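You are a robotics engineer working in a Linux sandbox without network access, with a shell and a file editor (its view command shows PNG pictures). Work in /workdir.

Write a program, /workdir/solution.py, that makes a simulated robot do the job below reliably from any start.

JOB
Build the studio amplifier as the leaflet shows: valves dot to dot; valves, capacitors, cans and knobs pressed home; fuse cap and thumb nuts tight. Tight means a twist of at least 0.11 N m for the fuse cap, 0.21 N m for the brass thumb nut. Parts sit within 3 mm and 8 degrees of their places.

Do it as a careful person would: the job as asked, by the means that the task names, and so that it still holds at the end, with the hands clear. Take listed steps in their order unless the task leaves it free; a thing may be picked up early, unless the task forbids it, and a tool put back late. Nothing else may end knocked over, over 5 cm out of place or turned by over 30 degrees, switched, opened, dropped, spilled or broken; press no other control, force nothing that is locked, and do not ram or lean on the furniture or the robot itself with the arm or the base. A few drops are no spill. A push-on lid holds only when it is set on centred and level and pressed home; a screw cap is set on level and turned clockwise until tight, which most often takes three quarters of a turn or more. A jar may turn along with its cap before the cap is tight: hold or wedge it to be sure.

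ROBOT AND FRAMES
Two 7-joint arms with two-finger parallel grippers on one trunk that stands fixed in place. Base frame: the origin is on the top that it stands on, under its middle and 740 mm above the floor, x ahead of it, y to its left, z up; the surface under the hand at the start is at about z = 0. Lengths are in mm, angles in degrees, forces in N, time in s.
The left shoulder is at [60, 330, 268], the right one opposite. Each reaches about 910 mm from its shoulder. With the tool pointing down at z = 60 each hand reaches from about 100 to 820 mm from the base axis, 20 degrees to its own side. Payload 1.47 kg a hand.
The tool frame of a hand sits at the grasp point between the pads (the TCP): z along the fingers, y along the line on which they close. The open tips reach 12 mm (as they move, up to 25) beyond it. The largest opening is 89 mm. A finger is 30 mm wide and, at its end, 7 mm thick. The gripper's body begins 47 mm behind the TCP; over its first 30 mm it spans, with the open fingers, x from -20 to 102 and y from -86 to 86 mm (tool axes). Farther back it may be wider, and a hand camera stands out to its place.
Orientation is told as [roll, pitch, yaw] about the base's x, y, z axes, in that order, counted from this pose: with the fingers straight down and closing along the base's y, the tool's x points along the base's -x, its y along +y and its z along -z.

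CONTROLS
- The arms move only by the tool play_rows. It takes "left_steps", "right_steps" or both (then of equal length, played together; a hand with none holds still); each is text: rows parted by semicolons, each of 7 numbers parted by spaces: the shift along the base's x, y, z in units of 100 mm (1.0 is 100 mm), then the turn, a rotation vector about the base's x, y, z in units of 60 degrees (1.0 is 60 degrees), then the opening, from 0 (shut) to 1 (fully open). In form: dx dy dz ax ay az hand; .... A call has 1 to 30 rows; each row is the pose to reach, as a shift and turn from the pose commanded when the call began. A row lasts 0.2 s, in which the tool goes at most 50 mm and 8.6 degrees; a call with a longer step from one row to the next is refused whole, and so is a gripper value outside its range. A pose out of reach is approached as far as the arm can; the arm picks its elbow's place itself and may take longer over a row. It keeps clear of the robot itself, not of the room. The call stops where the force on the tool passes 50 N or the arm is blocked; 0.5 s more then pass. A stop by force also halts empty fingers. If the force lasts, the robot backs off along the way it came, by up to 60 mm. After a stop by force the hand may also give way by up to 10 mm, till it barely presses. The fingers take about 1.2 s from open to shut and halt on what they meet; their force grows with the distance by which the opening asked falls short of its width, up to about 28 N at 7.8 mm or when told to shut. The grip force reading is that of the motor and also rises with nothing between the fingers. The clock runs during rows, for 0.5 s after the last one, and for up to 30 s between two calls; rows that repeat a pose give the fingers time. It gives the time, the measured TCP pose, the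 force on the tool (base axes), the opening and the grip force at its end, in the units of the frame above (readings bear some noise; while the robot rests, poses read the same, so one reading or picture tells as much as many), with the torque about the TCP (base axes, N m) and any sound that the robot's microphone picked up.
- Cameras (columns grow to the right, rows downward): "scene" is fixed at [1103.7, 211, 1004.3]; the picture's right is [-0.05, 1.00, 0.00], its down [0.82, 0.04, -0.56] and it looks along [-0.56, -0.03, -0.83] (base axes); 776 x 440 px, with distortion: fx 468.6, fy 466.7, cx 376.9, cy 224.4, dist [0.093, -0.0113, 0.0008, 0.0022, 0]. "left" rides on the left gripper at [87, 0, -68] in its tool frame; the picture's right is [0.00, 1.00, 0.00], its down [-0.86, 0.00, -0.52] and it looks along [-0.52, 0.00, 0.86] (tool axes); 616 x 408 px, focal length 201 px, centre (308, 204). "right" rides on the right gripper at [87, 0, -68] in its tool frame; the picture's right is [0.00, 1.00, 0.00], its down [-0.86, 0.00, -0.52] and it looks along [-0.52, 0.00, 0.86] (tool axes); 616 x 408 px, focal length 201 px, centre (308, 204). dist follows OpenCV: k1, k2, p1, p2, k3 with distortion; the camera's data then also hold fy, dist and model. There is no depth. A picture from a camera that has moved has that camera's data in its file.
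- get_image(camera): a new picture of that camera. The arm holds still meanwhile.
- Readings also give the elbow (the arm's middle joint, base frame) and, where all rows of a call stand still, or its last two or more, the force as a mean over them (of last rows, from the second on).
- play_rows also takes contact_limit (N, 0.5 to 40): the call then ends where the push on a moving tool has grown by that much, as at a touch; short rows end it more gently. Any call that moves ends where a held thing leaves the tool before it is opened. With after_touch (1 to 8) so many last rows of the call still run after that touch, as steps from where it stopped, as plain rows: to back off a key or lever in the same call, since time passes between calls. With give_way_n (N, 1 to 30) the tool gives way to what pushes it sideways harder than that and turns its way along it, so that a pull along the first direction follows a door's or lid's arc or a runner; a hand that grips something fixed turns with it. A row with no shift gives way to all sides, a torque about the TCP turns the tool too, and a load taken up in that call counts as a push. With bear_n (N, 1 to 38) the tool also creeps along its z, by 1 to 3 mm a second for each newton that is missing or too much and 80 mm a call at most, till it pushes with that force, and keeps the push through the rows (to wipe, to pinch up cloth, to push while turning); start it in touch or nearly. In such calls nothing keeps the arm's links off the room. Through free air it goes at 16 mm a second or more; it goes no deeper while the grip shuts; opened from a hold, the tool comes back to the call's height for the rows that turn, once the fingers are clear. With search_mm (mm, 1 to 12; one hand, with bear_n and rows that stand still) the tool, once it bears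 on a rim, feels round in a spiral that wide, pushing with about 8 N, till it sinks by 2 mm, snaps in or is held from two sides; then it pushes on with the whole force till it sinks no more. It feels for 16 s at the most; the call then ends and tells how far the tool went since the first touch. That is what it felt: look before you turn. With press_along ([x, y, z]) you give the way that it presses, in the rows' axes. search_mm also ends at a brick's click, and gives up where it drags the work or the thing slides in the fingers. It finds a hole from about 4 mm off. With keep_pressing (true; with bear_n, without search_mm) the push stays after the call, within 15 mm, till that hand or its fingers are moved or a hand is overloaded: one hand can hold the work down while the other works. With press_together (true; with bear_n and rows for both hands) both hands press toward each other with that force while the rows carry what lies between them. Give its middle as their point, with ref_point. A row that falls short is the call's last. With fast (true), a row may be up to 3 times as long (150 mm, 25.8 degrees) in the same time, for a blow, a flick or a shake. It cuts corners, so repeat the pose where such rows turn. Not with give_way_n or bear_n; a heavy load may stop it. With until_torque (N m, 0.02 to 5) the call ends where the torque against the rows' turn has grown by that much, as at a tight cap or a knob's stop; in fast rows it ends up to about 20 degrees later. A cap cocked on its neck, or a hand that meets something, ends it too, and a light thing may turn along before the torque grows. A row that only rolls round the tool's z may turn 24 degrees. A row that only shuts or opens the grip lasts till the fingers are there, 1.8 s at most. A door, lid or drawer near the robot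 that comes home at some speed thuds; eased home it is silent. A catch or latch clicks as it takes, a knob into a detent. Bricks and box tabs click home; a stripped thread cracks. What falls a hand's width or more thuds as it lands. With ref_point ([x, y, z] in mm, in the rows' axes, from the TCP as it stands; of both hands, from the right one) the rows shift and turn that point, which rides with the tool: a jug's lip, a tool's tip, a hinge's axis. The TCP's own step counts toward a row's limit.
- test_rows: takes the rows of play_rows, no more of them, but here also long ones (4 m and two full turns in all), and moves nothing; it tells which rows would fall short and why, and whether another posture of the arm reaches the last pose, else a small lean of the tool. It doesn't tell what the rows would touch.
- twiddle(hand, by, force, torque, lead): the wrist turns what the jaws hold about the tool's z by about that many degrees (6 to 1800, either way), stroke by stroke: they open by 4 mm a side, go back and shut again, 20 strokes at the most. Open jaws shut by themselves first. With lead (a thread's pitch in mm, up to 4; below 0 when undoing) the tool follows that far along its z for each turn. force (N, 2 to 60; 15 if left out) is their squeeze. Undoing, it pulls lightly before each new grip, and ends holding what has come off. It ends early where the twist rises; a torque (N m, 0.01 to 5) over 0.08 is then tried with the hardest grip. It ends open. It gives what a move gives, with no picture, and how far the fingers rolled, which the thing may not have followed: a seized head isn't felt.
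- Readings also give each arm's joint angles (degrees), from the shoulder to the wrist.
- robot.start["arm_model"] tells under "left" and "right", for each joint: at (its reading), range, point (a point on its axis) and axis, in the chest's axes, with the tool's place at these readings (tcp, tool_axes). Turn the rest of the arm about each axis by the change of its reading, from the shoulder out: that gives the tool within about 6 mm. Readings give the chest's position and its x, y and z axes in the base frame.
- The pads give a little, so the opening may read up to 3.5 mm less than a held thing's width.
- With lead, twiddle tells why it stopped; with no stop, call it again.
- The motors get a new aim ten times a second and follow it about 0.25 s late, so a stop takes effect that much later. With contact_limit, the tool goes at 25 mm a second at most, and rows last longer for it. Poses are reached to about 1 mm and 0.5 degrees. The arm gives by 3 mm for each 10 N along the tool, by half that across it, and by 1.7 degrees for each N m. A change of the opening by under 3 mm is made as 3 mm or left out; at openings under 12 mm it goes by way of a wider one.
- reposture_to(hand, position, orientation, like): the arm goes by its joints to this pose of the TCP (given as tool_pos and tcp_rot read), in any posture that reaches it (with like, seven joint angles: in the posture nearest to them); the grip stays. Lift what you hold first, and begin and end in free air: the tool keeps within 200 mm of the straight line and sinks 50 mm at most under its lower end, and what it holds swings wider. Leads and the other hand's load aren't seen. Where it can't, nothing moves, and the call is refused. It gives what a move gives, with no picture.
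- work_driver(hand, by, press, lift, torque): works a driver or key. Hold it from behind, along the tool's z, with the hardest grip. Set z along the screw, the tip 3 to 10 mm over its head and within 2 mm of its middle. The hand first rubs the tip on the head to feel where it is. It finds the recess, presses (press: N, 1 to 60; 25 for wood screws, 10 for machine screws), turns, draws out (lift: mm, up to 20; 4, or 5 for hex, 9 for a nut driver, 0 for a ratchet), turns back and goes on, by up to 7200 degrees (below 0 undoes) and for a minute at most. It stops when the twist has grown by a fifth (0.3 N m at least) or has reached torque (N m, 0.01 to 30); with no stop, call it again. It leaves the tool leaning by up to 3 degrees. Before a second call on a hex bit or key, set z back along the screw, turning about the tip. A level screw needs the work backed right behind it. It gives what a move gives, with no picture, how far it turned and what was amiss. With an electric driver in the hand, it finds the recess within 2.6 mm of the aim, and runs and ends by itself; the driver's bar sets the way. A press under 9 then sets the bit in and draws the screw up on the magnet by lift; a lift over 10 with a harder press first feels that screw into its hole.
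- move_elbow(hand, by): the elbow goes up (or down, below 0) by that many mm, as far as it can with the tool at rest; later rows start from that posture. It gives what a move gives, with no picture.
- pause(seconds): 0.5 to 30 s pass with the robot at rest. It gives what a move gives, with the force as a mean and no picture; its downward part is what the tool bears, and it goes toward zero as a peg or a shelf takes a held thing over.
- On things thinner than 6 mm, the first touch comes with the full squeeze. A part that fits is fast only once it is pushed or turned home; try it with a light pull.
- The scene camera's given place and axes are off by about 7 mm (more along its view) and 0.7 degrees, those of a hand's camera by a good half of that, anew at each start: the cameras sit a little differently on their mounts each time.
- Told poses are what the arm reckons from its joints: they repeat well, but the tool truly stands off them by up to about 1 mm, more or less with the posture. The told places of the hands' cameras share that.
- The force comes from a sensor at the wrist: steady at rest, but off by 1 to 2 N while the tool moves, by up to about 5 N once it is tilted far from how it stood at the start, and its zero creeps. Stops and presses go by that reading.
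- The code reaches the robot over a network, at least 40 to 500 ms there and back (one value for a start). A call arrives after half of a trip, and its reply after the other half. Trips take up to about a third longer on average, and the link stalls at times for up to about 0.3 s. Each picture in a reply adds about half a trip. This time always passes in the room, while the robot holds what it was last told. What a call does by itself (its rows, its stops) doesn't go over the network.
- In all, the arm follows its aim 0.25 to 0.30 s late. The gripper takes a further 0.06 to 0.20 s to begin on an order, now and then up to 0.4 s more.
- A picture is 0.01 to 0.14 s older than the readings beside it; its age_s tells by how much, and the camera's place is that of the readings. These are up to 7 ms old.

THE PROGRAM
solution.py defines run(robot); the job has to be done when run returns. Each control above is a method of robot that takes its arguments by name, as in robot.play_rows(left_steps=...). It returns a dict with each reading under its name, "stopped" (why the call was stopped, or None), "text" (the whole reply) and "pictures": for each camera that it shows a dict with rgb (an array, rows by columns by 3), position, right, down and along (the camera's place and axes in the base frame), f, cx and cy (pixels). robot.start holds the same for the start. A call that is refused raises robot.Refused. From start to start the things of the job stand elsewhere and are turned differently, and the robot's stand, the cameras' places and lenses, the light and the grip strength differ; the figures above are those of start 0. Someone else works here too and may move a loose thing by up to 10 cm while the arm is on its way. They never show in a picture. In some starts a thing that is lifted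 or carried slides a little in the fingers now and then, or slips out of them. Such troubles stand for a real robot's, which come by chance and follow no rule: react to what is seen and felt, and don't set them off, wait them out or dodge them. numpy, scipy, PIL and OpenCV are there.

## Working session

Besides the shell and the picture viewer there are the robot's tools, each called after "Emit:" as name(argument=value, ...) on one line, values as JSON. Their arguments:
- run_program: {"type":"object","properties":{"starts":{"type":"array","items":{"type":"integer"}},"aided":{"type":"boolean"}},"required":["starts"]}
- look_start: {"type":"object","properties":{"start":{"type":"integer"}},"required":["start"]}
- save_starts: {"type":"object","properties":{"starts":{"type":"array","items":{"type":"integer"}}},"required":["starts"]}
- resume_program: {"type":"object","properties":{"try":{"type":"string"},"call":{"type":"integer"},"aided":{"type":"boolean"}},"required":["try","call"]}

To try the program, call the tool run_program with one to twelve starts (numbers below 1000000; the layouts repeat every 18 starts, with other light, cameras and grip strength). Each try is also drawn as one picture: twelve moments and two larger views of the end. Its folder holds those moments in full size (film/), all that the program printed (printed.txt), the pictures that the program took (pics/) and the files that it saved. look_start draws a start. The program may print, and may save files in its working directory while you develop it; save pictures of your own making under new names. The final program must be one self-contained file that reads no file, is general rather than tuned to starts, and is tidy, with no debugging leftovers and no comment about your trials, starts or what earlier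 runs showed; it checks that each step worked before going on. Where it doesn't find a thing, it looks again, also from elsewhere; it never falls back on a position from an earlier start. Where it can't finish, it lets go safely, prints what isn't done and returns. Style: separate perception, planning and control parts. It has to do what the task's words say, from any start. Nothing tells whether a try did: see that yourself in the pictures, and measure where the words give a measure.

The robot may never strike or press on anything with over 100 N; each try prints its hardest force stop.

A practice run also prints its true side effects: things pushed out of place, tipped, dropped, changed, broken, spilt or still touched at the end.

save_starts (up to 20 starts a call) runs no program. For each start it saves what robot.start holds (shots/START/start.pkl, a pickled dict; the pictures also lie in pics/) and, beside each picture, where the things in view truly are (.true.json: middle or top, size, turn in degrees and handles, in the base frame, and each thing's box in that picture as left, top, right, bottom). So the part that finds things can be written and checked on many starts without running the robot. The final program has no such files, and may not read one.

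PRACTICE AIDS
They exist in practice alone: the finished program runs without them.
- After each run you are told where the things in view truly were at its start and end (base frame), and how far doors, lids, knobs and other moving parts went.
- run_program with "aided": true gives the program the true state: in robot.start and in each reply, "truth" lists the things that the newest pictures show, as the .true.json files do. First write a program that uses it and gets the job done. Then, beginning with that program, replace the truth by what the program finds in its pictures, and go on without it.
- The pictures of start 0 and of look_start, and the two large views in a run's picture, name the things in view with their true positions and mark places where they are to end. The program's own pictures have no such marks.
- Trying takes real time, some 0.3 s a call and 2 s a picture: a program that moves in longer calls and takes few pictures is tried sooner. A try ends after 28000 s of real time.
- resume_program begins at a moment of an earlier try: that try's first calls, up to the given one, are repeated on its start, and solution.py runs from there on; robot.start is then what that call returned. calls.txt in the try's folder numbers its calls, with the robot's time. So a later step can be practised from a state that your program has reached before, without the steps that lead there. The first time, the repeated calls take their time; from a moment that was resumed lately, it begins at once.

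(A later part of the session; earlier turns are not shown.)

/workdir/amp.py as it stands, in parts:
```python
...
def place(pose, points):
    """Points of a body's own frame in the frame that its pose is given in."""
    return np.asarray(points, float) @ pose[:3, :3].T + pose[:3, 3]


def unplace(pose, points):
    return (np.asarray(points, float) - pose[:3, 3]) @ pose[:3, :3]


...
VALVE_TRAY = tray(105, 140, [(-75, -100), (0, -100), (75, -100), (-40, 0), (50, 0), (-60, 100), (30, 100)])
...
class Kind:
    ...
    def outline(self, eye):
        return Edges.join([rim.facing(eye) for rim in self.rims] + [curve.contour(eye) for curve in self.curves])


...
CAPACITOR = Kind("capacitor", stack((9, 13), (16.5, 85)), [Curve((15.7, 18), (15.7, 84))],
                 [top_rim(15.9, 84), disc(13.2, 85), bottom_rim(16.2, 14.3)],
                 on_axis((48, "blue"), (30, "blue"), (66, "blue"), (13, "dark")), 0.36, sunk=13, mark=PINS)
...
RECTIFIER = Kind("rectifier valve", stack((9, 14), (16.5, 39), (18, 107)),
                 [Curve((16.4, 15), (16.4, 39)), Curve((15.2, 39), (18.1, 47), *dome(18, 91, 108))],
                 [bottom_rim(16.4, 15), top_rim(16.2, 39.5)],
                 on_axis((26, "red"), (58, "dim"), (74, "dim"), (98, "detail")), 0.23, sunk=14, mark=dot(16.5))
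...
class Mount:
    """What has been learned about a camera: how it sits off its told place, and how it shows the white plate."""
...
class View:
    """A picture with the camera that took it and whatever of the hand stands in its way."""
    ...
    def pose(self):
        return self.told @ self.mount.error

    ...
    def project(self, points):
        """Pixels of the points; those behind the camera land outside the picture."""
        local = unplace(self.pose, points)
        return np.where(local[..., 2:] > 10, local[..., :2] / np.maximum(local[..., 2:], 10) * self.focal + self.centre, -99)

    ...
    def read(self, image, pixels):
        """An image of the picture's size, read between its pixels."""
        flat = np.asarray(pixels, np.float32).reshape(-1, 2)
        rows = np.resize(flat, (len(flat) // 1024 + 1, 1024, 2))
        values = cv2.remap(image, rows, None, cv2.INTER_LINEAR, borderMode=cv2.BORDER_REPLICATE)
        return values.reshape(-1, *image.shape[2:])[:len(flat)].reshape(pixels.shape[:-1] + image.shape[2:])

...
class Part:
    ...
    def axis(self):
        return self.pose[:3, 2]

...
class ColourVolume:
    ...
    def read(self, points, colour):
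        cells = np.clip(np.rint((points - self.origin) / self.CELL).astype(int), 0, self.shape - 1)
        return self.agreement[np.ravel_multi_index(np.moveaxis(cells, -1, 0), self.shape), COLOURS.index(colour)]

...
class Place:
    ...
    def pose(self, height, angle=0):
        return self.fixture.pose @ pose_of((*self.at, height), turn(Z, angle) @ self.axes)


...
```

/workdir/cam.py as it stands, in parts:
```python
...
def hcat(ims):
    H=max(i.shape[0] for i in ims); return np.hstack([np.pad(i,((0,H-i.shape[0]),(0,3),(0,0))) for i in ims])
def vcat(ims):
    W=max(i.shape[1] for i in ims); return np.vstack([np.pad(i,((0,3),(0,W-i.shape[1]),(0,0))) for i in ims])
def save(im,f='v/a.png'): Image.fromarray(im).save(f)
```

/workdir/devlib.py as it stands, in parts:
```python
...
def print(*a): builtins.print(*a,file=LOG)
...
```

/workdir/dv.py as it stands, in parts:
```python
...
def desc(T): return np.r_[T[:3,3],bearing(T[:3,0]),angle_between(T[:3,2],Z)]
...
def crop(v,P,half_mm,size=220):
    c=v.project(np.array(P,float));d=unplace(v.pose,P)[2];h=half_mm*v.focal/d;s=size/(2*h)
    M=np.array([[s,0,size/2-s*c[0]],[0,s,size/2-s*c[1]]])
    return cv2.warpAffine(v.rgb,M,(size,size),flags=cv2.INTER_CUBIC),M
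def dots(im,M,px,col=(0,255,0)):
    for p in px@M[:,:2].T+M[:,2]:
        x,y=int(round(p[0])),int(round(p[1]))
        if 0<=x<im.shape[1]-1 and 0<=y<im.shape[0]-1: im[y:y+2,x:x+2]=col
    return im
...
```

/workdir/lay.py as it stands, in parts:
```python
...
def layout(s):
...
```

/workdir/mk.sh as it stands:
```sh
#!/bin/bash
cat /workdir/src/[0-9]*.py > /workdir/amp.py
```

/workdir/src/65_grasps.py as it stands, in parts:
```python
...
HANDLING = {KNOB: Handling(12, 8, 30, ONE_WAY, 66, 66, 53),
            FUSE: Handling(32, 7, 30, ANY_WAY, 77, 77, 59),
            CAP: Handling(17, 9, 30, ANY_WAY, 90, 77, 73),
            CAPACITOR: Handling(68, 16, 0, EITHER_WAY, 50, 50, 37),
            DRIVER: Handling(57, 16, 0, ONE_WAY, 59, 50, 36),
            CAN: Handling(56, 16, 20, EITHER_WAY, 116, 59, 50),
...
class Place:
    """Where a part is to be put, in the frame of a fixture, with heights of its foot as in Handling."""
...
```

```bash
cd /workdir; cat src/55_bench.py src/60_planning.py src/65_grasps.py
```

```text
# ======================================================================================================================
# Perception: what is known of the bench
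# ======================================================================================================================

class Bench:
    """The chassis, the trays and the parts where they were last seen."""

    def __init__(self):
        self.chassis = None
        self.trays = {}          # by their models
        self.loose = []
        self.fitted = []         # in the chassis' frame

    @property
    def fixtures(self):
        return [self.chassis, *self.trays.values()] if self.chassis else []

    @property
    def assembly(self):
        return [Part(part.kind, self.chassis.pose @ part.pose) for part in self.fitted]

    def solids(self, without=None):
        things = [*self.fixtures, *self.assembly, *(part for part in self.loose if part is not without)]
        return [BENCH, *MAST, *COLUMNS, *(solid for thing in things for solid in thing.solids)]

    def obstacles(self, without=None):
        """The solids, and the room that the hands keep out of: all that is low till both trays have been surveyed,
        and then the strip behind the work where the leaflet leans."""
        if len(self.trays) < len(STOCK):
            return [*self.solids(), Solid.box((-200, -900, 0), (1200, 900, 195))]
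        valves, small = self.trays[VALVE_TRAY], self.trays[SMALL_TRAY]
        along = small.pose[:3, 3] - valves.pose[:3, 3]
        frame = pose_of(valves.pose[:3, 3] + along / 2, turn(Z, bearing(along)))
        rear = unplace(frame, small.solids[0].skin(300))[:, 1].max()
        strip = Solid.box((-120, 0, -20), (norm(along) / 2 + 270, 60, 310))
        return [*self.solids(without), strip.placed(frame @ pose_of((rear + 45) * Y, turn(X, -28)))]

    def ground(self, points):
        """The height of what parts would rest on at these points."""
        level = np.zeros(len(points))
        for fixture in self.fixtures:
            level[fixture.solids[0].distance(points * (1, 1, 0) + Z) < 0] = fixture.top
        return level

    def missing(self, held=()):
        kinds = [kind for kinds in STOCK.values() for kind in kinds]
        for part in [*self.loose, *self.fitted, *held]:
            kinds.remove(part.kind)
        return kinds

    def add(self, part):
        """Takes in a part that was found. Till its mark is read, it counts as packed square to its tray."""
        tray = min(self.trays.values(), key=lambda tray: norm(tray.pose[:3, 3] - part.middle))
        if not part.upright:
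            level = unplace(part.pose, part.pose[:3, 3] + np.cross(Z, part.axis))
            part.pose = spun(part.pose, bearing(level) - 90)
        elif part.kind is not GUARD:
            part.pose = pose_of(part.pose[:3, 3], tray.pose[:3, :3])
        self.loose.append(part)

# ======================================================================================================================
# Planning: reach and paths
# ======================================================================================================================

class Linkage:
    """An arm's joints, worked out for many postures at once."""

    def __init__(self, model, chest):
        self.zero, self.range = np.array(model["at"]), np.array(model["range"])
        self.points, self.axes = np.array(model["point"]) + chest, unit(model["axis"])
        self.tool = pose_of(np.array(model["tcp"]) + chest, Rotation.from_matrix(np.array(model["tool_axes"]).T).as_matrix())
        self.roll = np.sign(self.axes[6] @ self.tool[:3, 2])

    def forward(self, joints):
        """Tool poses, and a point on each joint's axis with its direction."""
        chain, points, axes = np.tile(np.eye(4), (len(joints), 1, 1)), [], []
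        for point, axis, angles in zip(self.points, self.axes, (joints - self.zero).T):
            points.append(chain[:, :3, :3] @ point + chain[:, :3, 3])
            axes.append(chain[:, :3, :3] @ axis)
            link = np.tile(np.eye(4), (len(joints), 1, 1))
            link[:, :3, :3] = Rotation.from_rotvec(np.radians(angles)[:, None] * axis).as_matrix()
            link[:, :3, 3] = point - link[:, :3, :3] @ point
            chain = chain @ link
        return chain @ self.tool, np.stack(points, axis=1), np.stack(axes, axis=1)

    def solve(self, joints, goals, rounds, elbow_up=False):
        """Postures near the given ones that reach the goals, and by how much (mm) they miss."""
        limits = self.range + (4, -4)
        limits[3] = (36, 177)                           # keeps the elbow from folding or stretching all the way
        for done in range(rounds + 1):
            tools, points, axes = self.forward(joints)
            twist = Rotation.from_matrix(goals[:, :3, :3] @ tools[:, :3, :3].transpose(0, 2, 1)).as_rotvec()
            error = np.hstack([(goals[:, :3, 3] - tools[:, :3, 3]) / 300, twist])
            if done == rounds or (not elbow_up and np.abs(error).max() < 1e-3):
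                break
            slope = np.concatenate([np.cross(axes, tools[:, None, :3, 3] - points) / 300, axes], axis=2)
            if elbow_up:
                slope[:, 2] = 0
            gram = slope.transpose(0, 2, 1) @ slope + 2e-3 * np.eye(6)
            step = (slope @ np.linalg.solve(gram, error[..., None]))[..., 0]
            joints = joints + np.degrees(step) / np.maximum(1, np.abs(step).max(axis=1) / 0.5)[:, None]
            if elbow_up:
                joints[:, 6] = wrap(joints[:, 6])
                limits[6] = (-180, 180)
            joints = np.clip(joints, *limits.T)
        return joints, 300 * norm(error)

    def posture_for(self, goals):
        """The posture with the elbow up for each goal, and whether it reaches the goal with room to spare."""
        goals = np.asarray(goals)
        wrist = goals[:, :3, 3] - 200 * goals[:, :3, 2] - self.points[0]
        joints = np.tile([0.0, -10, 0, 80, 0, 80, 0], (len(goals), 1))
        joints[:, 0] = bearing(wrist.T) * np.sign(self.axes[0, 2])
        local = self.forward(joints)[0][:, :3, :3].transpose(0, 2, 1) @ goals[:, :3, :3]
        joints[:, 6] = self.roll * np.degrees(np.arctan2(local[:, 1, 0] - local[:, 0, 1], local[:, 0, 0] + local[:, 1, 1]))
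        joints, miss = self.solve(joints, goals, 14, elbow_up=True)
        return joints, (miss < 1) & (np.abs(joints[:, 6]) < 165) & (np.abs(joints[:, 4]) < 150) & (joints[:, 5] > 15)

    def forearm_clearance(self, joints, solids):
        points = self.forward(joints)[1]
        along = np.linspace(0, 1, 7)[:, None]
        forearm = points[:, None, 3] * (1 - along) + points[:, None, 5] * along
        return clearance([solid for solid in solids if solid not in COLUMNS], forearm, 80).min(axis=1) - 55


@lru_cache(maxsize=None)
def hand_skin(opening):
    """Points on the fingers and on the rest of the hand, in the tool's frame."""
    fingers = finger_solids(opening)
    return (np.concatenate([solid.skin(7) for solid in fingers[:6]]),
            np.concatenate([solid.skin(11 if solid.half[2] < 30 else 18) for solid in fingers[6:] + HAND_SOLIDS]))


def hand_clearance(tools, opening, solids, load=()):
    """For each tool pose, the room round the hand and round what it holds (solids in the tool's frame)."""
    tools = np.asarray(tools)
    fingers, body = hand_skin(round(opening))
    points = np.concatenate([body, fingers, *(solid.skin(9) for solid in load)])
    room = clearance(solids, points @ tools[:, :3, :3].transpose(0, 2, 1) + tools[:, None, :3, 3], 30)
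    room[:, :len(body)] -= 3
    return room.min(axis=1)


def glide(start, goal, stride, swing, long_way=False, round_about=None):
    """Evenly spaced poses from after the start to the goal, turning about the vertical by the short or the long way,
    along a straight line or an arc round a point."""
    yaw = wrap(heading_of(goal) - heading_of(start))
    if long_way:
        yaw -= np.copysign(360, yaw)
    rest = rotation_vector(start[:3, :3].T @ turn(Z, -yaw) @ goal[:3, :3])
    centre = np.zeros(3) if round_about is None else round_about
    near, far = start[:3, 3] - centre, goal[:3, 3] - centre
    arc = 0 if round_about is None else bearing(far) - bearing(near)
    far = turn(Z, -arc) @ far
    length = np.hypot(norm(far - near), np.radians(arc) * max(norm(near[:2]), norm(far[:2])))
    count = max(1, int(np.ceil(max(length / stride, np.hypot(yaw, norm(rest)) / swing))))
    return [pose_of(centre + turn(Z, share * arc) @ (near + share * (far - near)),
                    turn(Z, share * yaw) @ start[:3, :3] @ Rotation.from_rotvec(share * rest, degrees=True).as_matrix())
            for share in np.arange(1, count + 1) / count]


def lifted(linkage, tool, height):
    """The pose raised to a height, and drawn toward the shoulder or pushed from it if it is out of reach there."""
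    top = shifted(tool, max(0, height - tool[2, 3]) * Z)
    inward = unit((linkage.points[0] - top[:3, 3]) * (1, 1, 0))
    options = [shifted(top, distance * inward) for distance in (0, 20, -30, 45, -60, 80, -100, 120)]
    return options[int(np.argmax(linkage.posture_for(options)[1]))]


def plan_path(linkage, joints, start, goal, opening, solids, load, lowest=0.0):
    """Legs of poses from start to goal that keep clear of the solids and that the arm can follow, or None."""
    def routes():
        if lowest <= min(start[2, 3], goal[2, 3]):
            yield [goal]
        for height in max(start[2, 3], goal[2, 3], lowest) + np.array([0, 50, 110, 190]):
            yield [lifted(linkage, start, height), lifted(linkage, goal, height), goal]

    needed = min(14, hand_clearance([start, goal], opening, solids, load).min() - 1.5)
    for corners in routes():
        for long_way in (False, True):
            legs = [glide(here, there, 22, 9, long_way and abs(wrap(heading_of(there) - heading_of(here))) > 1,
                          linkage.points[0])
                    for here, there in zip([start] + corners, corners) if not np.allclose(here, there)]
            poses = [pose for leg in legs for pose in leg]
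            if not poses:
                return []
            postures = follow(linkage, joints, poses)
            if postures is not None:
                if (linkage.forearm_clearance(postures, solids).min() > 0
                        and hand_clearance(poses, opening, solids, load).min() >= needed):
                    return legs
                break
    return None


def follow(linkage, joints, poses):
    """The postures that the arm takes along these poses, or None if it falls short."""
    postures = [np.array([joints], float)]
    for pose in poses:
        posture, miss = linkage.solve(postures[-1], pose[None], 4)
        if miss[0] > 8:
            return None
        postures.append(posture)
    return np.concatenate(postures[1:])


def camera_on(target, distance, heading, elevation, lean=None):
    """The tool pose whose camera looks at the target along this heading, down by this elevation."""
    sight = turn(Z, heading) @ turn(Y, elevation) @ X
    axes = tool_axes(heading, 90 - elevation - CAMERA_TILT if lean is None else lean)
    return pose_of(target - distance * sight - axes @ CAMERA_IN_TOOL, axes)


def first_free(linkage, tools, opening, solids, room=15, load=()):
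    """The first of these tool poses that the arm can take with this much room, or None."""
    if len(tools):
        joints, reachable = linkage.posture_for(tools)
        for tool in np.array(tools)[reachable & (linkage.forearm_clearance(joints, solids) > 12)]:
            if hand_clearance([tool], opening, solids, load)[0] >= room:
                return tool
    return None


def fanned(angle, step, count):
    """An angle, followed by its neighbours on either side."""
    return angle + step * np.array(sorted(range(-count, count + 1), key=abs))


def overviews(centre, heading, distance):
    """Poses from which a hand's camera sees the surroundings of a point, the best first."""
    return [camera_on(centre, distance, angle, elevation, lean)
            for elevation, lean in ((66, 0), (75, 0), (70, -10), (66, 14), (84, -10)) for angle in fanned(heading, 15, 2)]


def close_ups(point, heading, solids):
    """Poses from which a hand's camera sees a point from nearby and aslant, the best first."""
    options = [(abs(angle - heading) / 15 + abs(elevation - 47) / 8 + (distance - 165) / 25 + aside / 25,
                camera_on(point, distance, angle, elevation, 90 - elevation - aside))
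               for angle, elevation, distance, aside in product(fanned(heading, 18, 4), (37, 47, 57, 68), (165, 205, 250), (8, 30))]
    tools = np.array([tool for _, tool in sorted(options, key=lambda option: option[0])])
    eyes = tools[:, :3, :3] @ CAMERA_IN_TOOL + tools[:, :3, 3]
    return tools[free_range(solids, point, eyes) > norm(eyes - point)]

# ======================================================================================================================
# Planning: grasps and places
# ======================================================================================================================

SPINS = np.arange(0, 360, 10)
ANY_WAY, EITHER_WAY, ONE_WAY = tuple(SPINS), (0, 180), (0,)
STANDOFF = 85.0


@dataclass
class Handling:
    """How a kind of part is held and put in. The last three are heights of its foot over the chassis."""
    hold: float              # the height on the part at which the pads take it
    inset: float             # how far the fingertips reach past that point
    lean: int                # how far the tool may lean while it puts the part in
    turns: tuple             # the ways round in which it fits
    clear: float             # nothing of its socket is higher than this
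    strands: float           # where it stops if it misses the socket
    seat: float              # where it is let go


HANDLING = {KNOB: Handling(12, 8, 30, ONE_WAY, 66, 66, 53),
            FUSE: Handling(32, 7, 30, ANY_WAY, 77, 77, 59),
            CAP: Handling(17, 9, 30, ANY_WAY, 90, 77, 73),
            CAPACITOR: Handling(68, 16, 0, EITHER_WAY, 50, 50, 37),
            DRIVER: Handling(57, 16, 0, ONE_WAY, 59, 50, 36),
            CAN: Handling(56, 16, 20, EITHER_WAY, 116, 59, 50),
            OUTPUT: Handling(79, 19, 0, ONE_WAY, 50, 50, 36),
            RECTIFIER: Handling(75, 17, 0, ONE_WAY, 50, 50, 36),
            GUARD: Handling(13, 7.5, 20, EITHER_WAY, 170, 164, 153),
            NUT: Handling(11, 6, 20, ANY_WAY, 183, 183, 178)}


@dataclass
class Place:
    """Where a part is to be put, in the frame of a fixture, with heights of its foot as in Handling."""
    fixture: Fixture
    at: tuple
    turns: tuple
    clear: float
    strands: float
    seat: float
    axes: np.ndarray = field(default_factory=lambda: np.eye(3))

    def pose(self, height, angle=0):
        return self.fixture.pose @ pose_of((*self.at, height), turn(Z, angle) @ self.axes)


@dataclass
class Grasp:
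    side: str
    grip: np.ndarray         # the tool's pose in the part's frame
    opening: float
    place: Place
    cost: float


def grip_on(kind, spin, pitch=0, retreat=0.0, lower=0.0):
    handling, axes = HANDLING[kind], tool_axes(spin, pitch)
    return pose_of((handling.hold - lower) * Z - (fingertip(kind.width) - handling.inset + retreat) * axes[:, 2], axes)


def backed(tools, distance):
    """Tool poses moved as nearly upward as they can go without the pads touching what lies between them."""
    tools = np.array(tools)
    closing = tools[..., :3, 1]
    tools[..., :3, 3] += distance * unit(Z - closing[..., 2:] * closing)
    return tools


def tightness(linkage, tools, width, slack, solids):
    """How tight it is to come down to each tool pose and move the fingers there; infinite where it can't be done."""
    joints, fine = linkage.posture_for(np.concatenate([tools, backed(tools, STANDOFF)]))
    fine = fine.reshape(2, -1).all(axis=0) & (linkage.forearm_clearance(joints[:len(tools)], solids) > 5)
    room = np.full(len(tools), 10.0)
    for opening, rise in [(width, 0), *product([width + slack], (0, 9, 35, 65))]:
        if fine.any():
            found = hand_clearance(backed(tools[fine], rise), opening, solids)
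            room[fine] = np.minimum(room[fine], found if rise else 10)
            fine[fine] = found >= (2.5 if rise else 1.2)
    return np.where(fine, (10 - room) ** 2 / 6, np.inf)


def turning(starts, ends):
    """A small cost for each turn of the hand from one pose to another."""
    return abs(wrap(bearing(ends[..., :3, 1].T) - bearing(starts[..., :3, 1].T))).T / 120


def picking_costs(part, linkage, solids, pitch, lower, slack):
    """Grips from all sides of a part, as deep as the ground allows, and how hard it is to take it by each."""
    kind, slant = part.kind, np.radians(pitch)
    cost = np.zeros(len(SPINS))
    if kind is GUARD:
        cost[SPINS % 180 != 0] = np.inf
    elif kind.mark and kind.mark.normal[2] == 0 and part.upright:
        cost = 6 * ramp(abs(wrap(SPINS - 90)), 20, 70) ** 2          # keeps the dot in the camera's sight
    picks = part.pose @ np.array([grip_on(kind, spin, pitch) for spin in SPINS])
    roll = abs(picks[:, 2, 1])
    cost += np.where((picks[:, 2, 2] < -0.3) & (roll < (0.5 if part.axis[2] > 0.5 else 0.08)), 30 * roll, np.inf)
    usable = np.isfinite(cost)
    for retreat in np.arange(0, HANDLING[kind].inset + 7.5 * abs(np.sin(slant)) - 3.5 * abs(np.cos(slant)), 2.0):
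        grips = np.array([grip_on(kind, spin, pitch, retreat, lower) for spin in SPINS])
        total = cost + retreat / 8
        if usable.any():
            total[usable] += tightness(linkage, part.pose @ grips[usable], kind.width, slack, solids)
        if np.isfinite(total).any() or not usable.any():
            break
    return grips, total


def plan_grasp(part, places, pitches, linkages, solids, lowerings=(0,)):
    """The easiest grasp by which the part can be taken and put in one of the places, or None.
    The linkages are given by side, the preferred arm first."""
    ideal, best = 0 if part.axis[2] > 0.5 else 50, None
    choices = [(8 * rank + abs(abs(pitch) - ideal) / 3 + lower / 6 + (14 - slack) / 2, side, pitch, lower, slack)
               for (rank, side), pitch, lower, slack in product(enumerate(linkages), pitches, lowerings, (14, 7))]
    for prior, side, pitch, lower, slack in sorted(choices):
        if not places or best and prior >= best.cost:
            break
        grips, cost = picking_costs(part, linkages[side], solids, pitch, lower, slack)
        for spot in places:
            if prior + cost.min() + 1 >= (best.cost if best else np.inf):
                break
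            seats = spot.pose(spot.seat) @ grips
            ends = (np.arange(len(SPINS))[:, None] + np.array(spot.turns) // 10) % len(SPINS)
            seat_cost = tightness(linkages[side], seats, part.kind.width, 9, solids)[ends]
            total = prior + cost + (seat_cost + turning((part.pose @ grips)[:, None], seats[ends])).min(axis=1)
            if total.min() < (best.cost if best else np.inf):
                best = Grasp(side, grips[total.argmin()], part.kind.width + slack, spot, total.min())
    return best


def has_room(kind, pose, solids, room):
    """Whether a part could rest at this pose with that much room beside it."""
    points = np.concatenate([solid.placed(shifted(pose, (room + 1) * Z)).skin(14) for solid in kind.solids])
    return clearance(solids, points).min() > room


def standing_places(part, bench, shoulder):
    """Free places on the trays where a part can be stood upright: holes for parts with pins, else flat spots."""
    if part.kind in STOCK[VALVE_TRAY]:
        tray, sunk, spots = bench.trays[VALVE_TRAY], part.kind.sunk, VALVE_TRAY.holes
    else:
        tray, sunk, spots = bench.trays[SMALL_TRAY], 0, product([0] if part.kind is GUARD else (-60, 0, 60), range(-110, 111, 44))
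    turns = EITHER_WAY if part.kind is GUARD else ANY_WAY
    places = [Place(tray, at, turns, TRAY_TOP, TRAY_TOP, TRAY_TOP - sunk) for at in spots]
    free = [spot for spot in places if has_room(part.kind, spot.pose(TRAY_TOP), bench.solids(without=part), 14)]
    return sorted(free, key=lambda spot: abs(norm(spot.pose(0)[:2, 3] - shoulder[:2]) - 450))[:5]


def lying_places(part, bench, linkage):
    """Clear places on or between the fixtures where a part can be laid down so that it is easy to stand up."""
    kind, tray, solids = part.kind, bench.trays[VALVE_TRAY], bench.obstacles(without=part)
    corners = np.concatenate([fixture.solids[0].skin(400) for fixture in bench.fixtures])
    hull = cv2.convexHull(unplace(tray.pose, corners)[:, :2].astype(np.float32))
    places = []
    for x, y, yaw in product(range(-90, 800, 30), range(-200, 200, 30), range(0, 360, 90)):
        ends = np.array([x, y, 0]) + np.outer(np.linspace(0, kind.height, 4), spokes(yaw))
        if min(cv2.pointPolygonTest(hull, tuple(end[:2]), True) for end in ends) > 5:
            levels = bench.ground(place(tray.pose, ends))
            if levels.min() == levels.max() < PLATE:
                places.append(Place(tray, (x, y), ONE_WAY, *[levels[0] + kind.radius] * 3, turn(Z, yaw) @ turn(Y, 90)))
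    places.sort(key=lambda spot: norm(spot.pose(0)[:3, 3] - part.middle))
    places = [spot for spot in places[:400] if has_room(kind, spot.pose(spot.seat), solids, 18)]
    grip = grip_on(kind, 0, 50, HANDLING[kind].inset + 16 - kind.radius)
    cost = tightness(linkage, np.array([spot.pose(spot.seat) @ grip for spot in places]).reshape(-1, 4, 4), kind.width, 14, solids)
    return [places[i] for i in np.argsort(cost, kind="stable")[:6] if np.isfinite(cost[i])]


def plan_move(part, socket, bench, linkages):
    """The grasp that takes a part to its socket, or else to a place from which that is easier; None if there is none."""
    solids, side, lean = bench.obstacles(without=part), next(iter(linkages)), HANDLING[part.kind].lean
    return (part.upright and plan_grasp(part, [socket], range(-lean, lean + 1, 10), linkages, solids)
            or plan_grasp(part, standing_places(part, bench, SHOULDERS[side]), range(-70, 71, 10), linkages, solids)
            or plan_grasp(part, lying_places(part, bench, linkages[side]), range(-135, 136, 15), linkages, solids,
                          np.arange(0, max(1, HANDLING[part.kind].hold - 28), 13)))


def plan_turn(linkage, tool, load, spot, solids):
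    """Which way round to put a held part in a place, or None if no way leaves room for the hand."""
    seats = np.array([spot.pose(spot.seat + 2, angle) @ inverse(load.pose) for angle in spot.turns])
    cost = tightness(linkage, seats, load.kind.width, 7, solids) + turning(tool, seats)
    return spot.turns[int(cost.argmin())] if np.isfinite(cost.min()) else None


def plan_strokes(linkage, centre, opening, solids):
    """The headings between which a hand that points down at this place can turn furthest, the larger one first."""
    tools = np.array([pose_of(centre, tool_axes(heading)) for heading in SPINS])
    joints, free = linkage.posture_for(tools)
    free &= (abs(joints[:, 6]) < 145) & (hand_clearance(backed(tools, 4), opening, solids) > 4)
    spans = [int(np.argmin(np.roll(free, -first))) for first in range(len(SPINS))]
    first = int(np.argmax(spans))
    return SPINS[first] + 10 * (spans[first] - 1), SPINS[first]


def rest_pose(side):
    outward = np.sign(SHOULDERS[side][1])
    return pose_of((470, outward * 620, 420), tool_axes(-outward * 30))


def showing_poses(side):
    """Poses high over the bench in which a hand points what it holds toward the other arm's side."""
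    toward = -90 * np.sign(SHOULDERS[side][1])
    return [pose_of((x, -toward * 0.7, 450), tool_axes(toward * share, 55)) for x, share in product((470, 540, 400), (1, 0.8))]


def facing_poses(part):
    """Poses from which a hand's camera sees the foot of a part that the other hand shows."""
    return [camera_on(place(part.pose, 8 * Z), distance, angle, elevation, 90 - elevation - 12)
            for distance, elevation, angle in product((135, 160), (0, 10), fanned(bearing(part.axis), 12, 1))]
```

```bash
cd /workdir; cat src/70_control.py devhook.py lay.py dv.py lg.sh
```

```text
# ======================================================================================================================
# Control
# ======================================================================================================================

class Setback(Exception):
    """A step did not go as planned; looking again and retrying may mend it."""


class Hand:
    """One arm with its gripper and camera. Rows are reckoned from the pose that was last measured."""

    def __init__(self, robot, side):
        self.robot, self.side = robot, side
        self.linkage = Linkage(robot.start["arm_model"][side], np.array(robot.start["chest position"]))
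        self.mount = Mount()
        self.reading = robot.start
        self.order = min(1.0, self.opening / FULL_OPENING)

    def value(self, name):
        return np.array(self.reading[f"{self.side}_{name}"], float)

    @property
    def pose(self):
        axes = Rotation.from_euler("xyz", self.value("tcp_rot"), degrees=True).as_matrix() @ FINGERS_DOWN
        return pose_of(self.value("tool_pos"), axes)

    @property
    def opening(self):
        return float(self.value("width"))

    def call(self, control, **arguments):
        reply = getattr(self.robot, control)(**arguments)
        self.reading = {**self.reading, **reply}
        return reply

    def play(self, poses, opening=None, **options):
        """Plays the poses as rows, in as many calls as it takes; returns the last reply."""
        if opening is not None:
            self.order = float(np.clip(opening / FULL_OPENING, 0, 1))
        origin, poses = self.pose, list(poses)
        while True:
            rows = []
            for pose in poses[:30]:
                twist = rotation_vector(pose[:3, :3] @ origin[:3, :3].T)
                if norm(twist) > 152:
                    break
                rows.append([*(pose[:3, 3] - origin[:3, 3]) / 100, *twist / 60, self.order])
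            text = ";".join(" ".join(f"{number:.5f}" for number in row) for row in rows)
            reply = self.call("play_rows", **{f"{self.side}_steps": text}, **options)
            origin, poses = poses[len(rows) - 1], poses[len(rows):]
            if reply["stopped"] or not poses:
                return reply

    def line(self, goal, stride=40, **options):
        return self.play(glide(self.pose, goal, stride, 8), **options)

    def off(self, goal):
        """How far the tool is from a pose, counting a degree as a mm."""
        return max(norm(goal[:3, 3] - self.pose[:3, 3]), norm(rotation_vector(goal[:3, :3] @ self.pose[:3, :3].T)))

    def settle(self, goal, within=0.35):
        for _ in range(2):
            if self.off(goal) > within:
                self.line(goal)

    def grip(self, opening):
        return self.play([self.pose], opening)

    def sweep(self, legs, opening=None):
        """Runs quickly through the legs of a planned path, resting at its corners."""
        rows = [pose for leg in legs for pose in [*leg[1:-1:2], leg[-1], leg[-1]]]
        return self.play(rows, opening, fast=True) if rows else None

    def reposture(self, goal, joints):
        orientation = Rotation.from_matrix(goal[:3, :3] @ FINGERS_DOWN).as_euler("xyz", degrees=True)
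        try:
            return self.call("reposture_to", hand=self.side, position=goal[:3, 3].tolist(),
                             orientation=orientation.tolist(), like=joints.tolist())
        except self.robot.Refused:
            raise Setback("the arm finds no way to change its posture") from None

    def travel(self, goal, solids, load=(), opening=None, lowest=0.0):
        """Goes round or over the solids to a pose in free air."""
        width = max(self.opening, opening or 0)

        def path_to(pose):
            return plan_path(self.linkage, self.value("joint angles"), self.pose, pose, width, solids, load, lowest)

        legs = path_to(goal)
        if legs is None or abs(self.value("joint angles")[2]) > 35:
            lift = path_to(lifted(self.linkage, self.pose, 370))
            if lift is not None:
                self.sweep(lift, opening)
                above = lifted(self.linkage, goal, 370)
                self.reposture(above, self.linkage.posture_for([above])[0][0])
                legs = path_to(goal)
        if legs is None:
            raise Setback("there is no clear way for the hand")
        reply = self.sweep(legs, opening)
        if reply and reply["stopped"] or self.off(goal) > 12:
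            raise Setback("the hand did not get through")

    def view(self, picture=None):
        picture = picture or self.call("get_image", camera=self.side)["pictures"][self.side]
        blind = [solid.placed(self.pose) for solid in finger_solids(self.opening) + HAND_SOLIDS[:2]]
        return View(picture, self.mount, blind)




# ---- development only
import pickle, time, builtins, traceback, os
np.set_printoptions(precision=1, suppress=True, linewidth=200)
LOG = open("log.txt", "w", buffering=1)
T0 = time.process_time()
def log(*a): builtins.print(*a, file=LOG)
def desc(T): return np.r_[T[:3, 3], bearing(T[:3, 0]), angle_between(T[:3, 2], Z)]
TAG = ["start"]; COUNT = [0]; TRUTH = [None]; CALLS = [0]
_call, _view = Hand.call, Hand.view
def call(self, control, **kw):
    rep = _call(self, control, **kw); CALLS[0] += 1
    if control == "get_image":
        TRUTH[0] = rep.get("truth"); return rep
    s = self.side; opts = {k: v for k, v in kw.items() if not k.endswith("_steps") and k not in ("hand", "position", "orientation", "like")}
    n = kw.get(s + "_steps", "").count(";") + 1
    P = self.pose
    extra = [x for x in rep["text"].split("\n") if not x.startswith(("left_", "right_", "time_s", "chest")) and "joints allow" not in x and "stops so far" not in x]
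    log(f"  #{CALLS[0]} t{rep['time_s']:.0f} c{time.process_time()-T0:.0f} {s[0]} {control[:4]}{n} {opts or ''} p{P[:3,3]} h{heading_of(P):.1f} l{angle_between(P[:3,2],-Z):.1f} F{self.value('contact_force')} T{np.round(self.value('wrist_torque'),2).tolist()} w{self.opening:.1f}" + (f" q{self.value('joint angles').round().astype(int)}" if kw.get('fast') or control[:4]=='repo' else '') + (f" {extra}" if extra else ""))
    return rep
def view(self, picture=None):
    picture = picture or self.call("get_image", camera=self.side)["pictures"][self.side]
    v = _view(self, picture); COUNT[0] += 1
    p = dict(picture); p.update(tool=(self.pose[:3, 3], self.pose[:3, :3]), width=self.opening, truth=TRUTH[0], side=self.side, error=self.mount.error.copy(), white=self.mount.white.copy())
    name = f"p{COUNT[0]:03d}_{self.side[0]}_{TAG[0]}.pkl"; pickle.dump(p, open(name, "wb")); v.name = name; log("  pic", name)
    return v
Hand.call, Hand.view = call, view
from dv import *
def layout(s):
    "bench of a layout from the truth files"
    T={}
    for c in ['scene','left','right']:
        for t in json.load(open(f'shots/{s}/pics/000_{c}.true.json'))['things']: T[(t['name'],tuple(t['centre']))]=t
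    tr=list(T.values());b=Bench();st=pickle.load(open(f'shots/{s}/start.pkl','rb'))
    ch=[t for t in tr if 'chassis' in t['name']][0];b.chassis=CHASSIS.at(upright_pose(ch))
    cap=[t for t in tr if t['name']=='fuse cap'][0];R=turn(Z,cap['yaw']);ST=pose_of(np.array(cap['centre'])*(1,1,0)-R@(90,-110,0),R)
    holed=[t for t in tr if t['name'] in('output valve','can capacitor') and t['tilt']<3 and 3<t['foot_top_z'][0]<10]
    cp=min([t for t in holed if 'capac' in t['name']],key=lambda t:t['centre'][0]);R=turn(Z,cp['yaw'])
    b.trays={VALVE_TRAY:VALVE_TRAY.at(pose_of(np.array(cp['centre'])*(1,1,0)-R@(-40,0,0),R)),SMALL_TRAY:SMALL_TRAY.at(ST)}
    for t in with_nuts(tr):
        K=KINDS.get(t['name'])
        if not K: continue
        if t['tilt']<3: b.loose.append(Part(K,upright_pose(t)))
        else:
            v=[View(st['pictures'][c],Mount()) for c in('scene','right')];ways=[]
            for yaw in range(0,360,8) if t['tilt']<80 else (t['yaw']-90,t['yaw']+90):
                R=turn(Z,yaw)@turn(Y,t['tilt']);ways.append(Part(K,pose_of(np.array(t['centre'])-R@(0,0,K.height/2),R)))
            known={(4,RECTIFIER):140,(12,RECTIFIER):140,(9,CAPACITOR):25,(13,CAPACITOR):-143,(16,DRIVER):40}.get((s,K))
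            b.add(max(ways,key=lambda p:p.axis@spokes(known) if known else fit_part(p,v,b.solids(),2.5).score*(not p.overlaps(b.solids()))))
    L={s:Linkage(st['arm_model'][s],np.array(st['chest position'])) for s in('left','right')}
    return b,L,st
STEPS_=[(KNOB,a) for a in SHAFTS]+[(FUSE,FUSE_HOLDER),(CAP,FUSE_HOLDER)]+[(CAPACITOR,a) for a in CAPACITOR_SOCKETS]+[(DRIVER,a) for a in DRIVER_SOCKETS]+[(CAN,a) for a in DRIVER_SOCKETS]+[(RECTIFIER,RECTIFIER_SOCKET),(OUTPUT,OUTPUT_SOCKETS[1]),(OUTPUT,OUTPUT_SOCKETS[0]),(GUARD,(0,0))]+[(NUT,a) for a in POSTS]
if __name__=='__main__':
  for s in map(int,sys.argv[1:]):
    b,L,st=layout(s);o=[];t0=time.time()
    for K,at in STEPS_:
        c=[p for p in b.loose if p.kind is K]
        if not c: o.append(K.name[:3]+'?');continue
        p=max(c,key=lambda p:p.upright);H=HANDLING[K];sides=['right','left'] if K in STOCK[VALVE_TRAY] else ['left','right'];LL={k:L[k] for k in sides}
        for tries in range(3):
            t1=time.time();sock=socket_for(K,at,b);sol=b.obstacles(p)
            g=plan_move(p,sock,b,LL)
            if not g: o.append(f'{K.name[:3]} FAIL{p.middle.round()}{p.axis}');break
            pitch=angle_between(g.grip[:3,2],-Z);odd=g.side!=sides[0] or pitch>21 or g.cost>8 or g.place is not sock or time.time()-t1>3
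            if odd:o.append(f"{K.name[:3]}{'' if g.place is sock else '>'+str(g.place.at)} {g.side[0]} s{heading_of(g.grip):.0f} p{pitch:.0f} c{g.cost:.0f} o{g.opening-K.width:.0f} b{bearing(p.axis):.0f}"+(f" {time.time()-t1:.0f}s" if time.time()-t1>3 else ''))
            if g.place is sock: break
            p.pose=g.place.pose(g.place.seat)
        b.loose.remove(p);b.fitted.append(Part(K,pose_of((*at,{GUARD:150,NUT:171,CAP:68,FUSE:52}.get(K,H.seat)))))
        if K in(CAP,NUT) and s in(0,16): o.append(str(np.array(plan_strokes(L['left'],(sock.pose(H.seat-5)@grip_on(K,0,0))[:3,3],K.width+9,[q for q in b.obstacles() if norm(q.pose[:3,3]-b.assembly[-1].solids[0].pose[:3,3])>1]))))
    print(s,f'{time.time()-t0:.0f}s',' | '.join(o),flush=True)
from amp import *
STAND=MAST+COLUMNS
import pickle,glob,time,json,sys
from cam import hcat,vcat,save,grid
np.set_printoptions(precision=2,suppress=True,linewidth=170)
def oldview(f,mount):
    p=pickle.load(open(f,'rb'));T=pose_of(*p['tool'])
    v=View(p,mount,[s.placed(T) for s in finger_solids(p['width'])+HAND_SOLIDS[:2]]);v.p=p;return v
def desc(T): return np.r_[T[:3,3],bearing(T[:3,0]),angle_between(T[:3,2],Z)]
def load(d,pat='*'):
    "all views of a run folder, with the last calibration of each camera"
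    M={'left':Mount(),'right':Mount()};V=[]
    for f in sorted(glob.glob(f'{d}/p[0-9]*_{pat}.pkl')):
        p=pickle.load(open(f,'rb'));m=M[p['side']];m.error=p['error'];m.white=p['white']/((1.05,1,.9) if '/008_' in '/'+d else 1)
        T=pose_of(*p['tool']);v=View(p,m,[s.placed(T) for s in finger_solids(p['width'])+HAND_SOLIDS[:2]]);v.p=p;v.name=f.split('/')[-1][:-4];v.tool=T;v.side=p['side'];V.append(v)
    return V
def truth_of(v): return v.p['truth'] or []
def crop(v,P,half_mm,size=220):
    c=v.project(np.array(P,float));d=unplace(v.pose,P)[2];h=half_mm*v.focal/d;s=size/(2*h)
    M=np.array([[s,0,size/2-s*c[0]],[0,s,size/2-s*c[1]]])
    return cv2.warpAffine(v.rgb,M,(size,size),flags=cv2.INTER_CUBIC),M
def dots(im,M,px,col=(0,255,0)):
    for p in px@M[:,:2].T+M[:,2]:
        x,y=int(round(p[0])),int(round(p[1]))
        if 0<=x<im.shape[1]-1 and 0<=y<im.shape[0]-1: im[y:y+2,x:x+2]=col
    return im
def target_of(v):
    "truth thing that a close-up was aimed at"
    tag=v.name.split('_')[2];c=[t for t in truth_of(v) if t['name'].replace(' ','')==tag]
    if not c: return None
    return min(c,key=lambda t:min(angle_between(np.array(t['centre'])-v.eye,v.pose[:3,2])*2,norm((np.array(t['centre'])-v.tool[:3,3])[:2])))
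RUNS=sorted(glob.glob('/workdir/runs/008_*'))
KINDS={'can capacitor':CAPACITOR,'driver valve':DRIVER,'rectifier valve':RECTIFIER,'output valve':OUTPUT,'fluted knob':KNOB,'fuse cap':CAP,'shield can':CAN,'cartridge fuse':FUSE,'valve guard':GUARD,'nut':NUT}
def upright_pose(t): return pose_of((*t['centre'][:2],t['foot_top_z'][0]),turn(Z,t['yaw']))
def overlay(v,K,P,half=None,size=260,col=(0,255,0)):
    im,M=crop(v,place(P,(0,0,K.height/2)),half or max(K.height*.55,K.solids[0].half[0]*1.1)+10,size)
    return dots(im,M,v.project(place(P,K.outline(unplace(P,v.eye)).points)),col)
def with_nuts(tr):
    t=[t for t in tr if t['name']=='fuse cap'][0];T=pose_of(t['centre'],turn(Z,t['yaw']))
    return tr+[dict(name='nut',centre=place(T,q),yaw=t['yaw'],tilt=0,foot_top_z=[20,36],size=[28,28,16]) for q in((-160,70,-5),(-80,70,-5))]
#!/bin/bash
grep -v '^goto\|^settle\|^move\|^repo' $1/log.txt | sed -e "s/; the commanded pose.*//; s/the force on the tool changed by as much as was asked/CONTACT/; s/ (left hand)//; s/ (right hand)//; s/\.0\([], )]\)/\1/g; s/    TEXT/ T/; s/(\[2[57][19], -1[89][37], 50\], 4[25], 0, \[7, 92\]), //; s/(\[1[58][50], -14[65], 50\], 4[25], 0, \[7, 92\]), //; s/, /,/g; s/ g=.*//" | grep -v CONTACT
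```

```bash
cd /workdir; python - <<'E'
p='src/65_grasps.py';s=open(p).read()
s=s.replace('''@dataclass
class Grasp:''','''def socket_for(kind, at, bench):
    handling = HANDLING[kind]
    return Place(bench.chassis, at, handling.turns, handling.clear, handling.strands, handling.seat)


@dataclass
class Grasp:''',1)
open(p,'w').write(s)
E
./mk.sh; export OMP_NUM_THREADS=1 OPENBLAS_NUM_THREADS=1; (timeout 550 python lay.py 0 1 2 3 4 5 6 7 8 > o1.txt 2>&1 &) ; timeout 550 python lay.py 9 10 11 12 13 14 15 16 17 > o2.txt 2>&1; sleep 10; cat o1.txt o2.txt
```

```text
0 4s [300  20] | cap l s0 p0 c8 o14 b0 | rec>(30, 100) r s80 p0 c0 o14 b0 | out l s40 p0 c10 o14 b0 | [300  20] | [280   0]
1 3s cap>(75, -100) r s0 p50 c2 o14 b-43
2 3s 
3 4s cap>(75, -100) r s0 p50 c2 o14 b-44 | dri>(75, -100) r s-180 p70 c10 o14 b38
4 33s cap l s0 p0 c8 o14 b0 | cap>(75, -100) r s-180 p70 c9 o14 b44 | dri>(75, -100) r s-180 p60 c5 o14 b57 | rec FAIL[90. 69. 18.][-0.73  0.68  0.  ] | out l s40 p0 c10 o14 b0
5 6s cap>(-75, -100) l s-180 p70 c16 o14 b-139 3s | cap l s30 p0 c8 o14 b0 | out l s40 p0 c11 o14 b0
6 3s dri>(75, -100) r s-180 p60 c6 o14 b-43
7 3s cap>(0, -100) r s0 p50 c3 o14 b-48 | dri l s70 p0 c8 o14 b0
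8 3s dri l s70 p0 c8 o14 b0
9 15s cap>(-30, 10) r s-180 p75 c15 o14 b25 11s | cap>(-75, -100) r s-180 p50 c1 o14 b-48 | cap l s20 p0 c8 o14 b0
10 10s cap l s-20 p0 c8 o14 b0 | cap>(75, -100) r s20 p30 c18 o14 b48 7s | out l s40 p0 c10 o14 b0
11 2s dri l s70 p0 c8 o14 b0
12 32s dri l s-250 p0 c8 o14 b0 | dri>(75, -100) r s0 p50 c3 o14 b-42 | rec FAIL[82. 66. 18.][-0.71  0.71  0.  ]
13 15s cap FAIL[ 374. -183.   16.][-0.8 -0.6  0. ] | dri l s90 p0 c8 o14 b0 | dri l s70 p0 c9 o14 b0 | rec>(75, -100) r s-30 p20 c20 o14 b64 7s | out r s-150 p0 c8 o14 b0
14 2s 
15 2s dri l s70 p0 c8 o14 b0
16 17s [230   0] | dri>(150, -110) r s-180 p90 c19 o14 b38 14s | dri>(75, -100) r s0 p50 c2 o14 b135 | [290  10] | [300  20]
17 3s cap>(75, -100) r s0 p50 c2 o14 b-44 | dri l s70 p0 c8 o14 b0
```

View /workdir/start0/pics/000_scene.png

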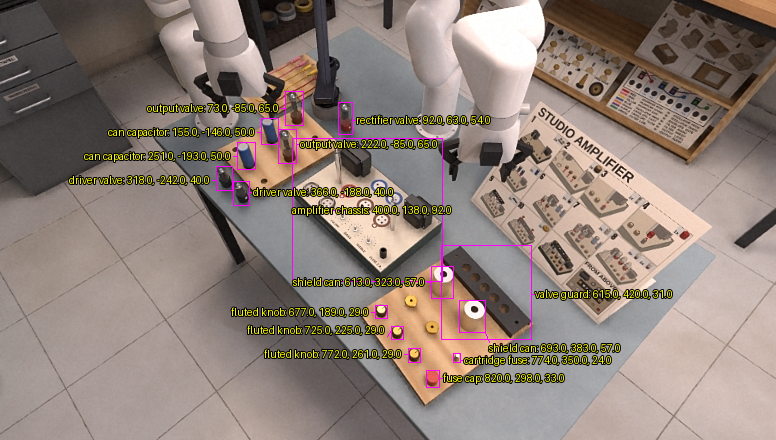

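```bash
cd /workdir; cat > t.py <<'E'
from lay import *
ims=[]
for s,K in((4,RECTIFIER),(12,RECTIFIER),(13,CAPACITOR)):
    b,L,st=layout(s);p=[p for p in b.loose if p.kind is K and not p.upright][0]
    row=[]
    for c in('scene','right'):
        v=View(st['pictures'][c],Mount());im,M=crop(v,p.middle,130,330);row.append(dots(im,M,v.project(place(p.pose,K.outline(unplace(p.pose,v.eye)).points))))
    ims.append(vcat(row));print(s,p.pose[:3,3],p.axis,desc(b.trays[VALVE_TRAY].pose),desc(b.chassis.pose))
save(hcat(ims))
E
python t.py
```

```text
4 [129.13  32.51  18.  ] [-0.73  0.68  0.  ] [ 194.28 -130.72    0.     45.      0.  ] [400. 138.   0.  45.   0.]
12 [119.83  28.17  18.  ] [-0.71  0.71  0.  ] [ 208.25 -114.72    0.     43.      0.  ] [400. 138.   0.  45.   0.]
13 [ 407.94 -157.42   16.  ] [-0.8 -0.6  0. ] [ 200.28 -117.75    0.     47.      0.  ] [400. 138.   0.  45.   0.]
```

View /workdir/v/a.png

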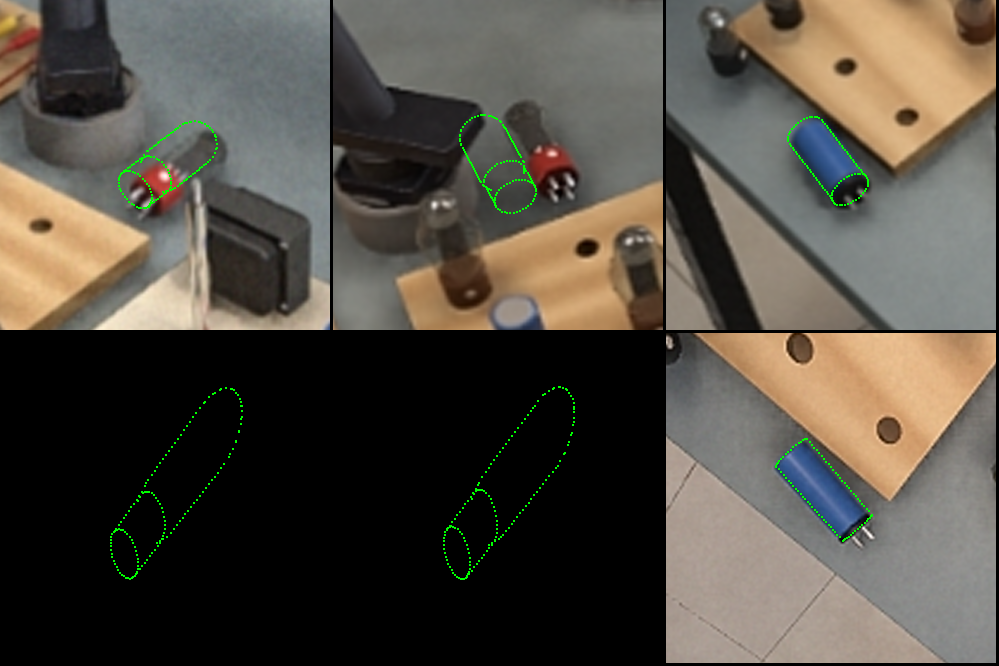

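```bash
cd /workdir; python - <<'E'
p='src/65_grasps.py';s=open(p).read()
s=s.replace("(roll < (0.5 if part.axis[2] > 0.5 else 0.08))","(roll < 0.52)")
open(p,'w').write(s)
E
./mk.sh; export OMP_NUM_THREADS=1 OPENBLAS_NUM_THREADS=1; (timeout 550 python lay.py 4 9 1 3 > o1.txt 2>&1 &) ; timeout 550 python lay.py 12 13 16 > o2.txt 2>&1; sleep 10; cat o1.txt o2.txt
```

```text
4 10s cap l s0 p0 c8 o14 b0 | cap>(75, -100) r s10 p50 c7 o14 b44 | dri>(75, -100) r s-180 p60 c5 o14 b57 | rec>(75, -100) r s-170 p70 c14 o14 b137 4s | out l s40 p0 c10 o14 b0
9 22s cap>(-30, 10) r s-180 p75 c15 o14 b25 19s | cap>(-75, -100) r s-180 p50 c1 o14 b-48 | cap l s20 p0 c8 o14 b0
1 3s cap>(75, -100) r s0 p50 c2 o14 b-43
3 7s cap>(75, -100) r s0 p50 c2 o14 b-44 | dri>(75, -100) r s-170 p60 c11 o14 b38 4s
12 9s dri l s-250 p0 c8 o14 b0 | dri>(75, -100) r s0 p50 c3 o14 b-42 | rec>(75, -100) r s-170 p70 c20 o7 b135 5s
13 17s cap FAIL[ 374. -183.   16.][-0.8 -0.6  0. ] | dri l s90 p0 c8 o14 b0 | dri l s70 p0 c9 o14 b0 | rec>(75, -100) r s-30 p20 c20 o14 b64 7s | out r s-150 p0 c8 o14 b0
16 24s [230   0] | dri>(150, -110) r s-180 p90 c19 o14 b38 21s | dri>(75, -100) r s0 p50 c2 o14 b135 | [290  10] | [300  20]
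```

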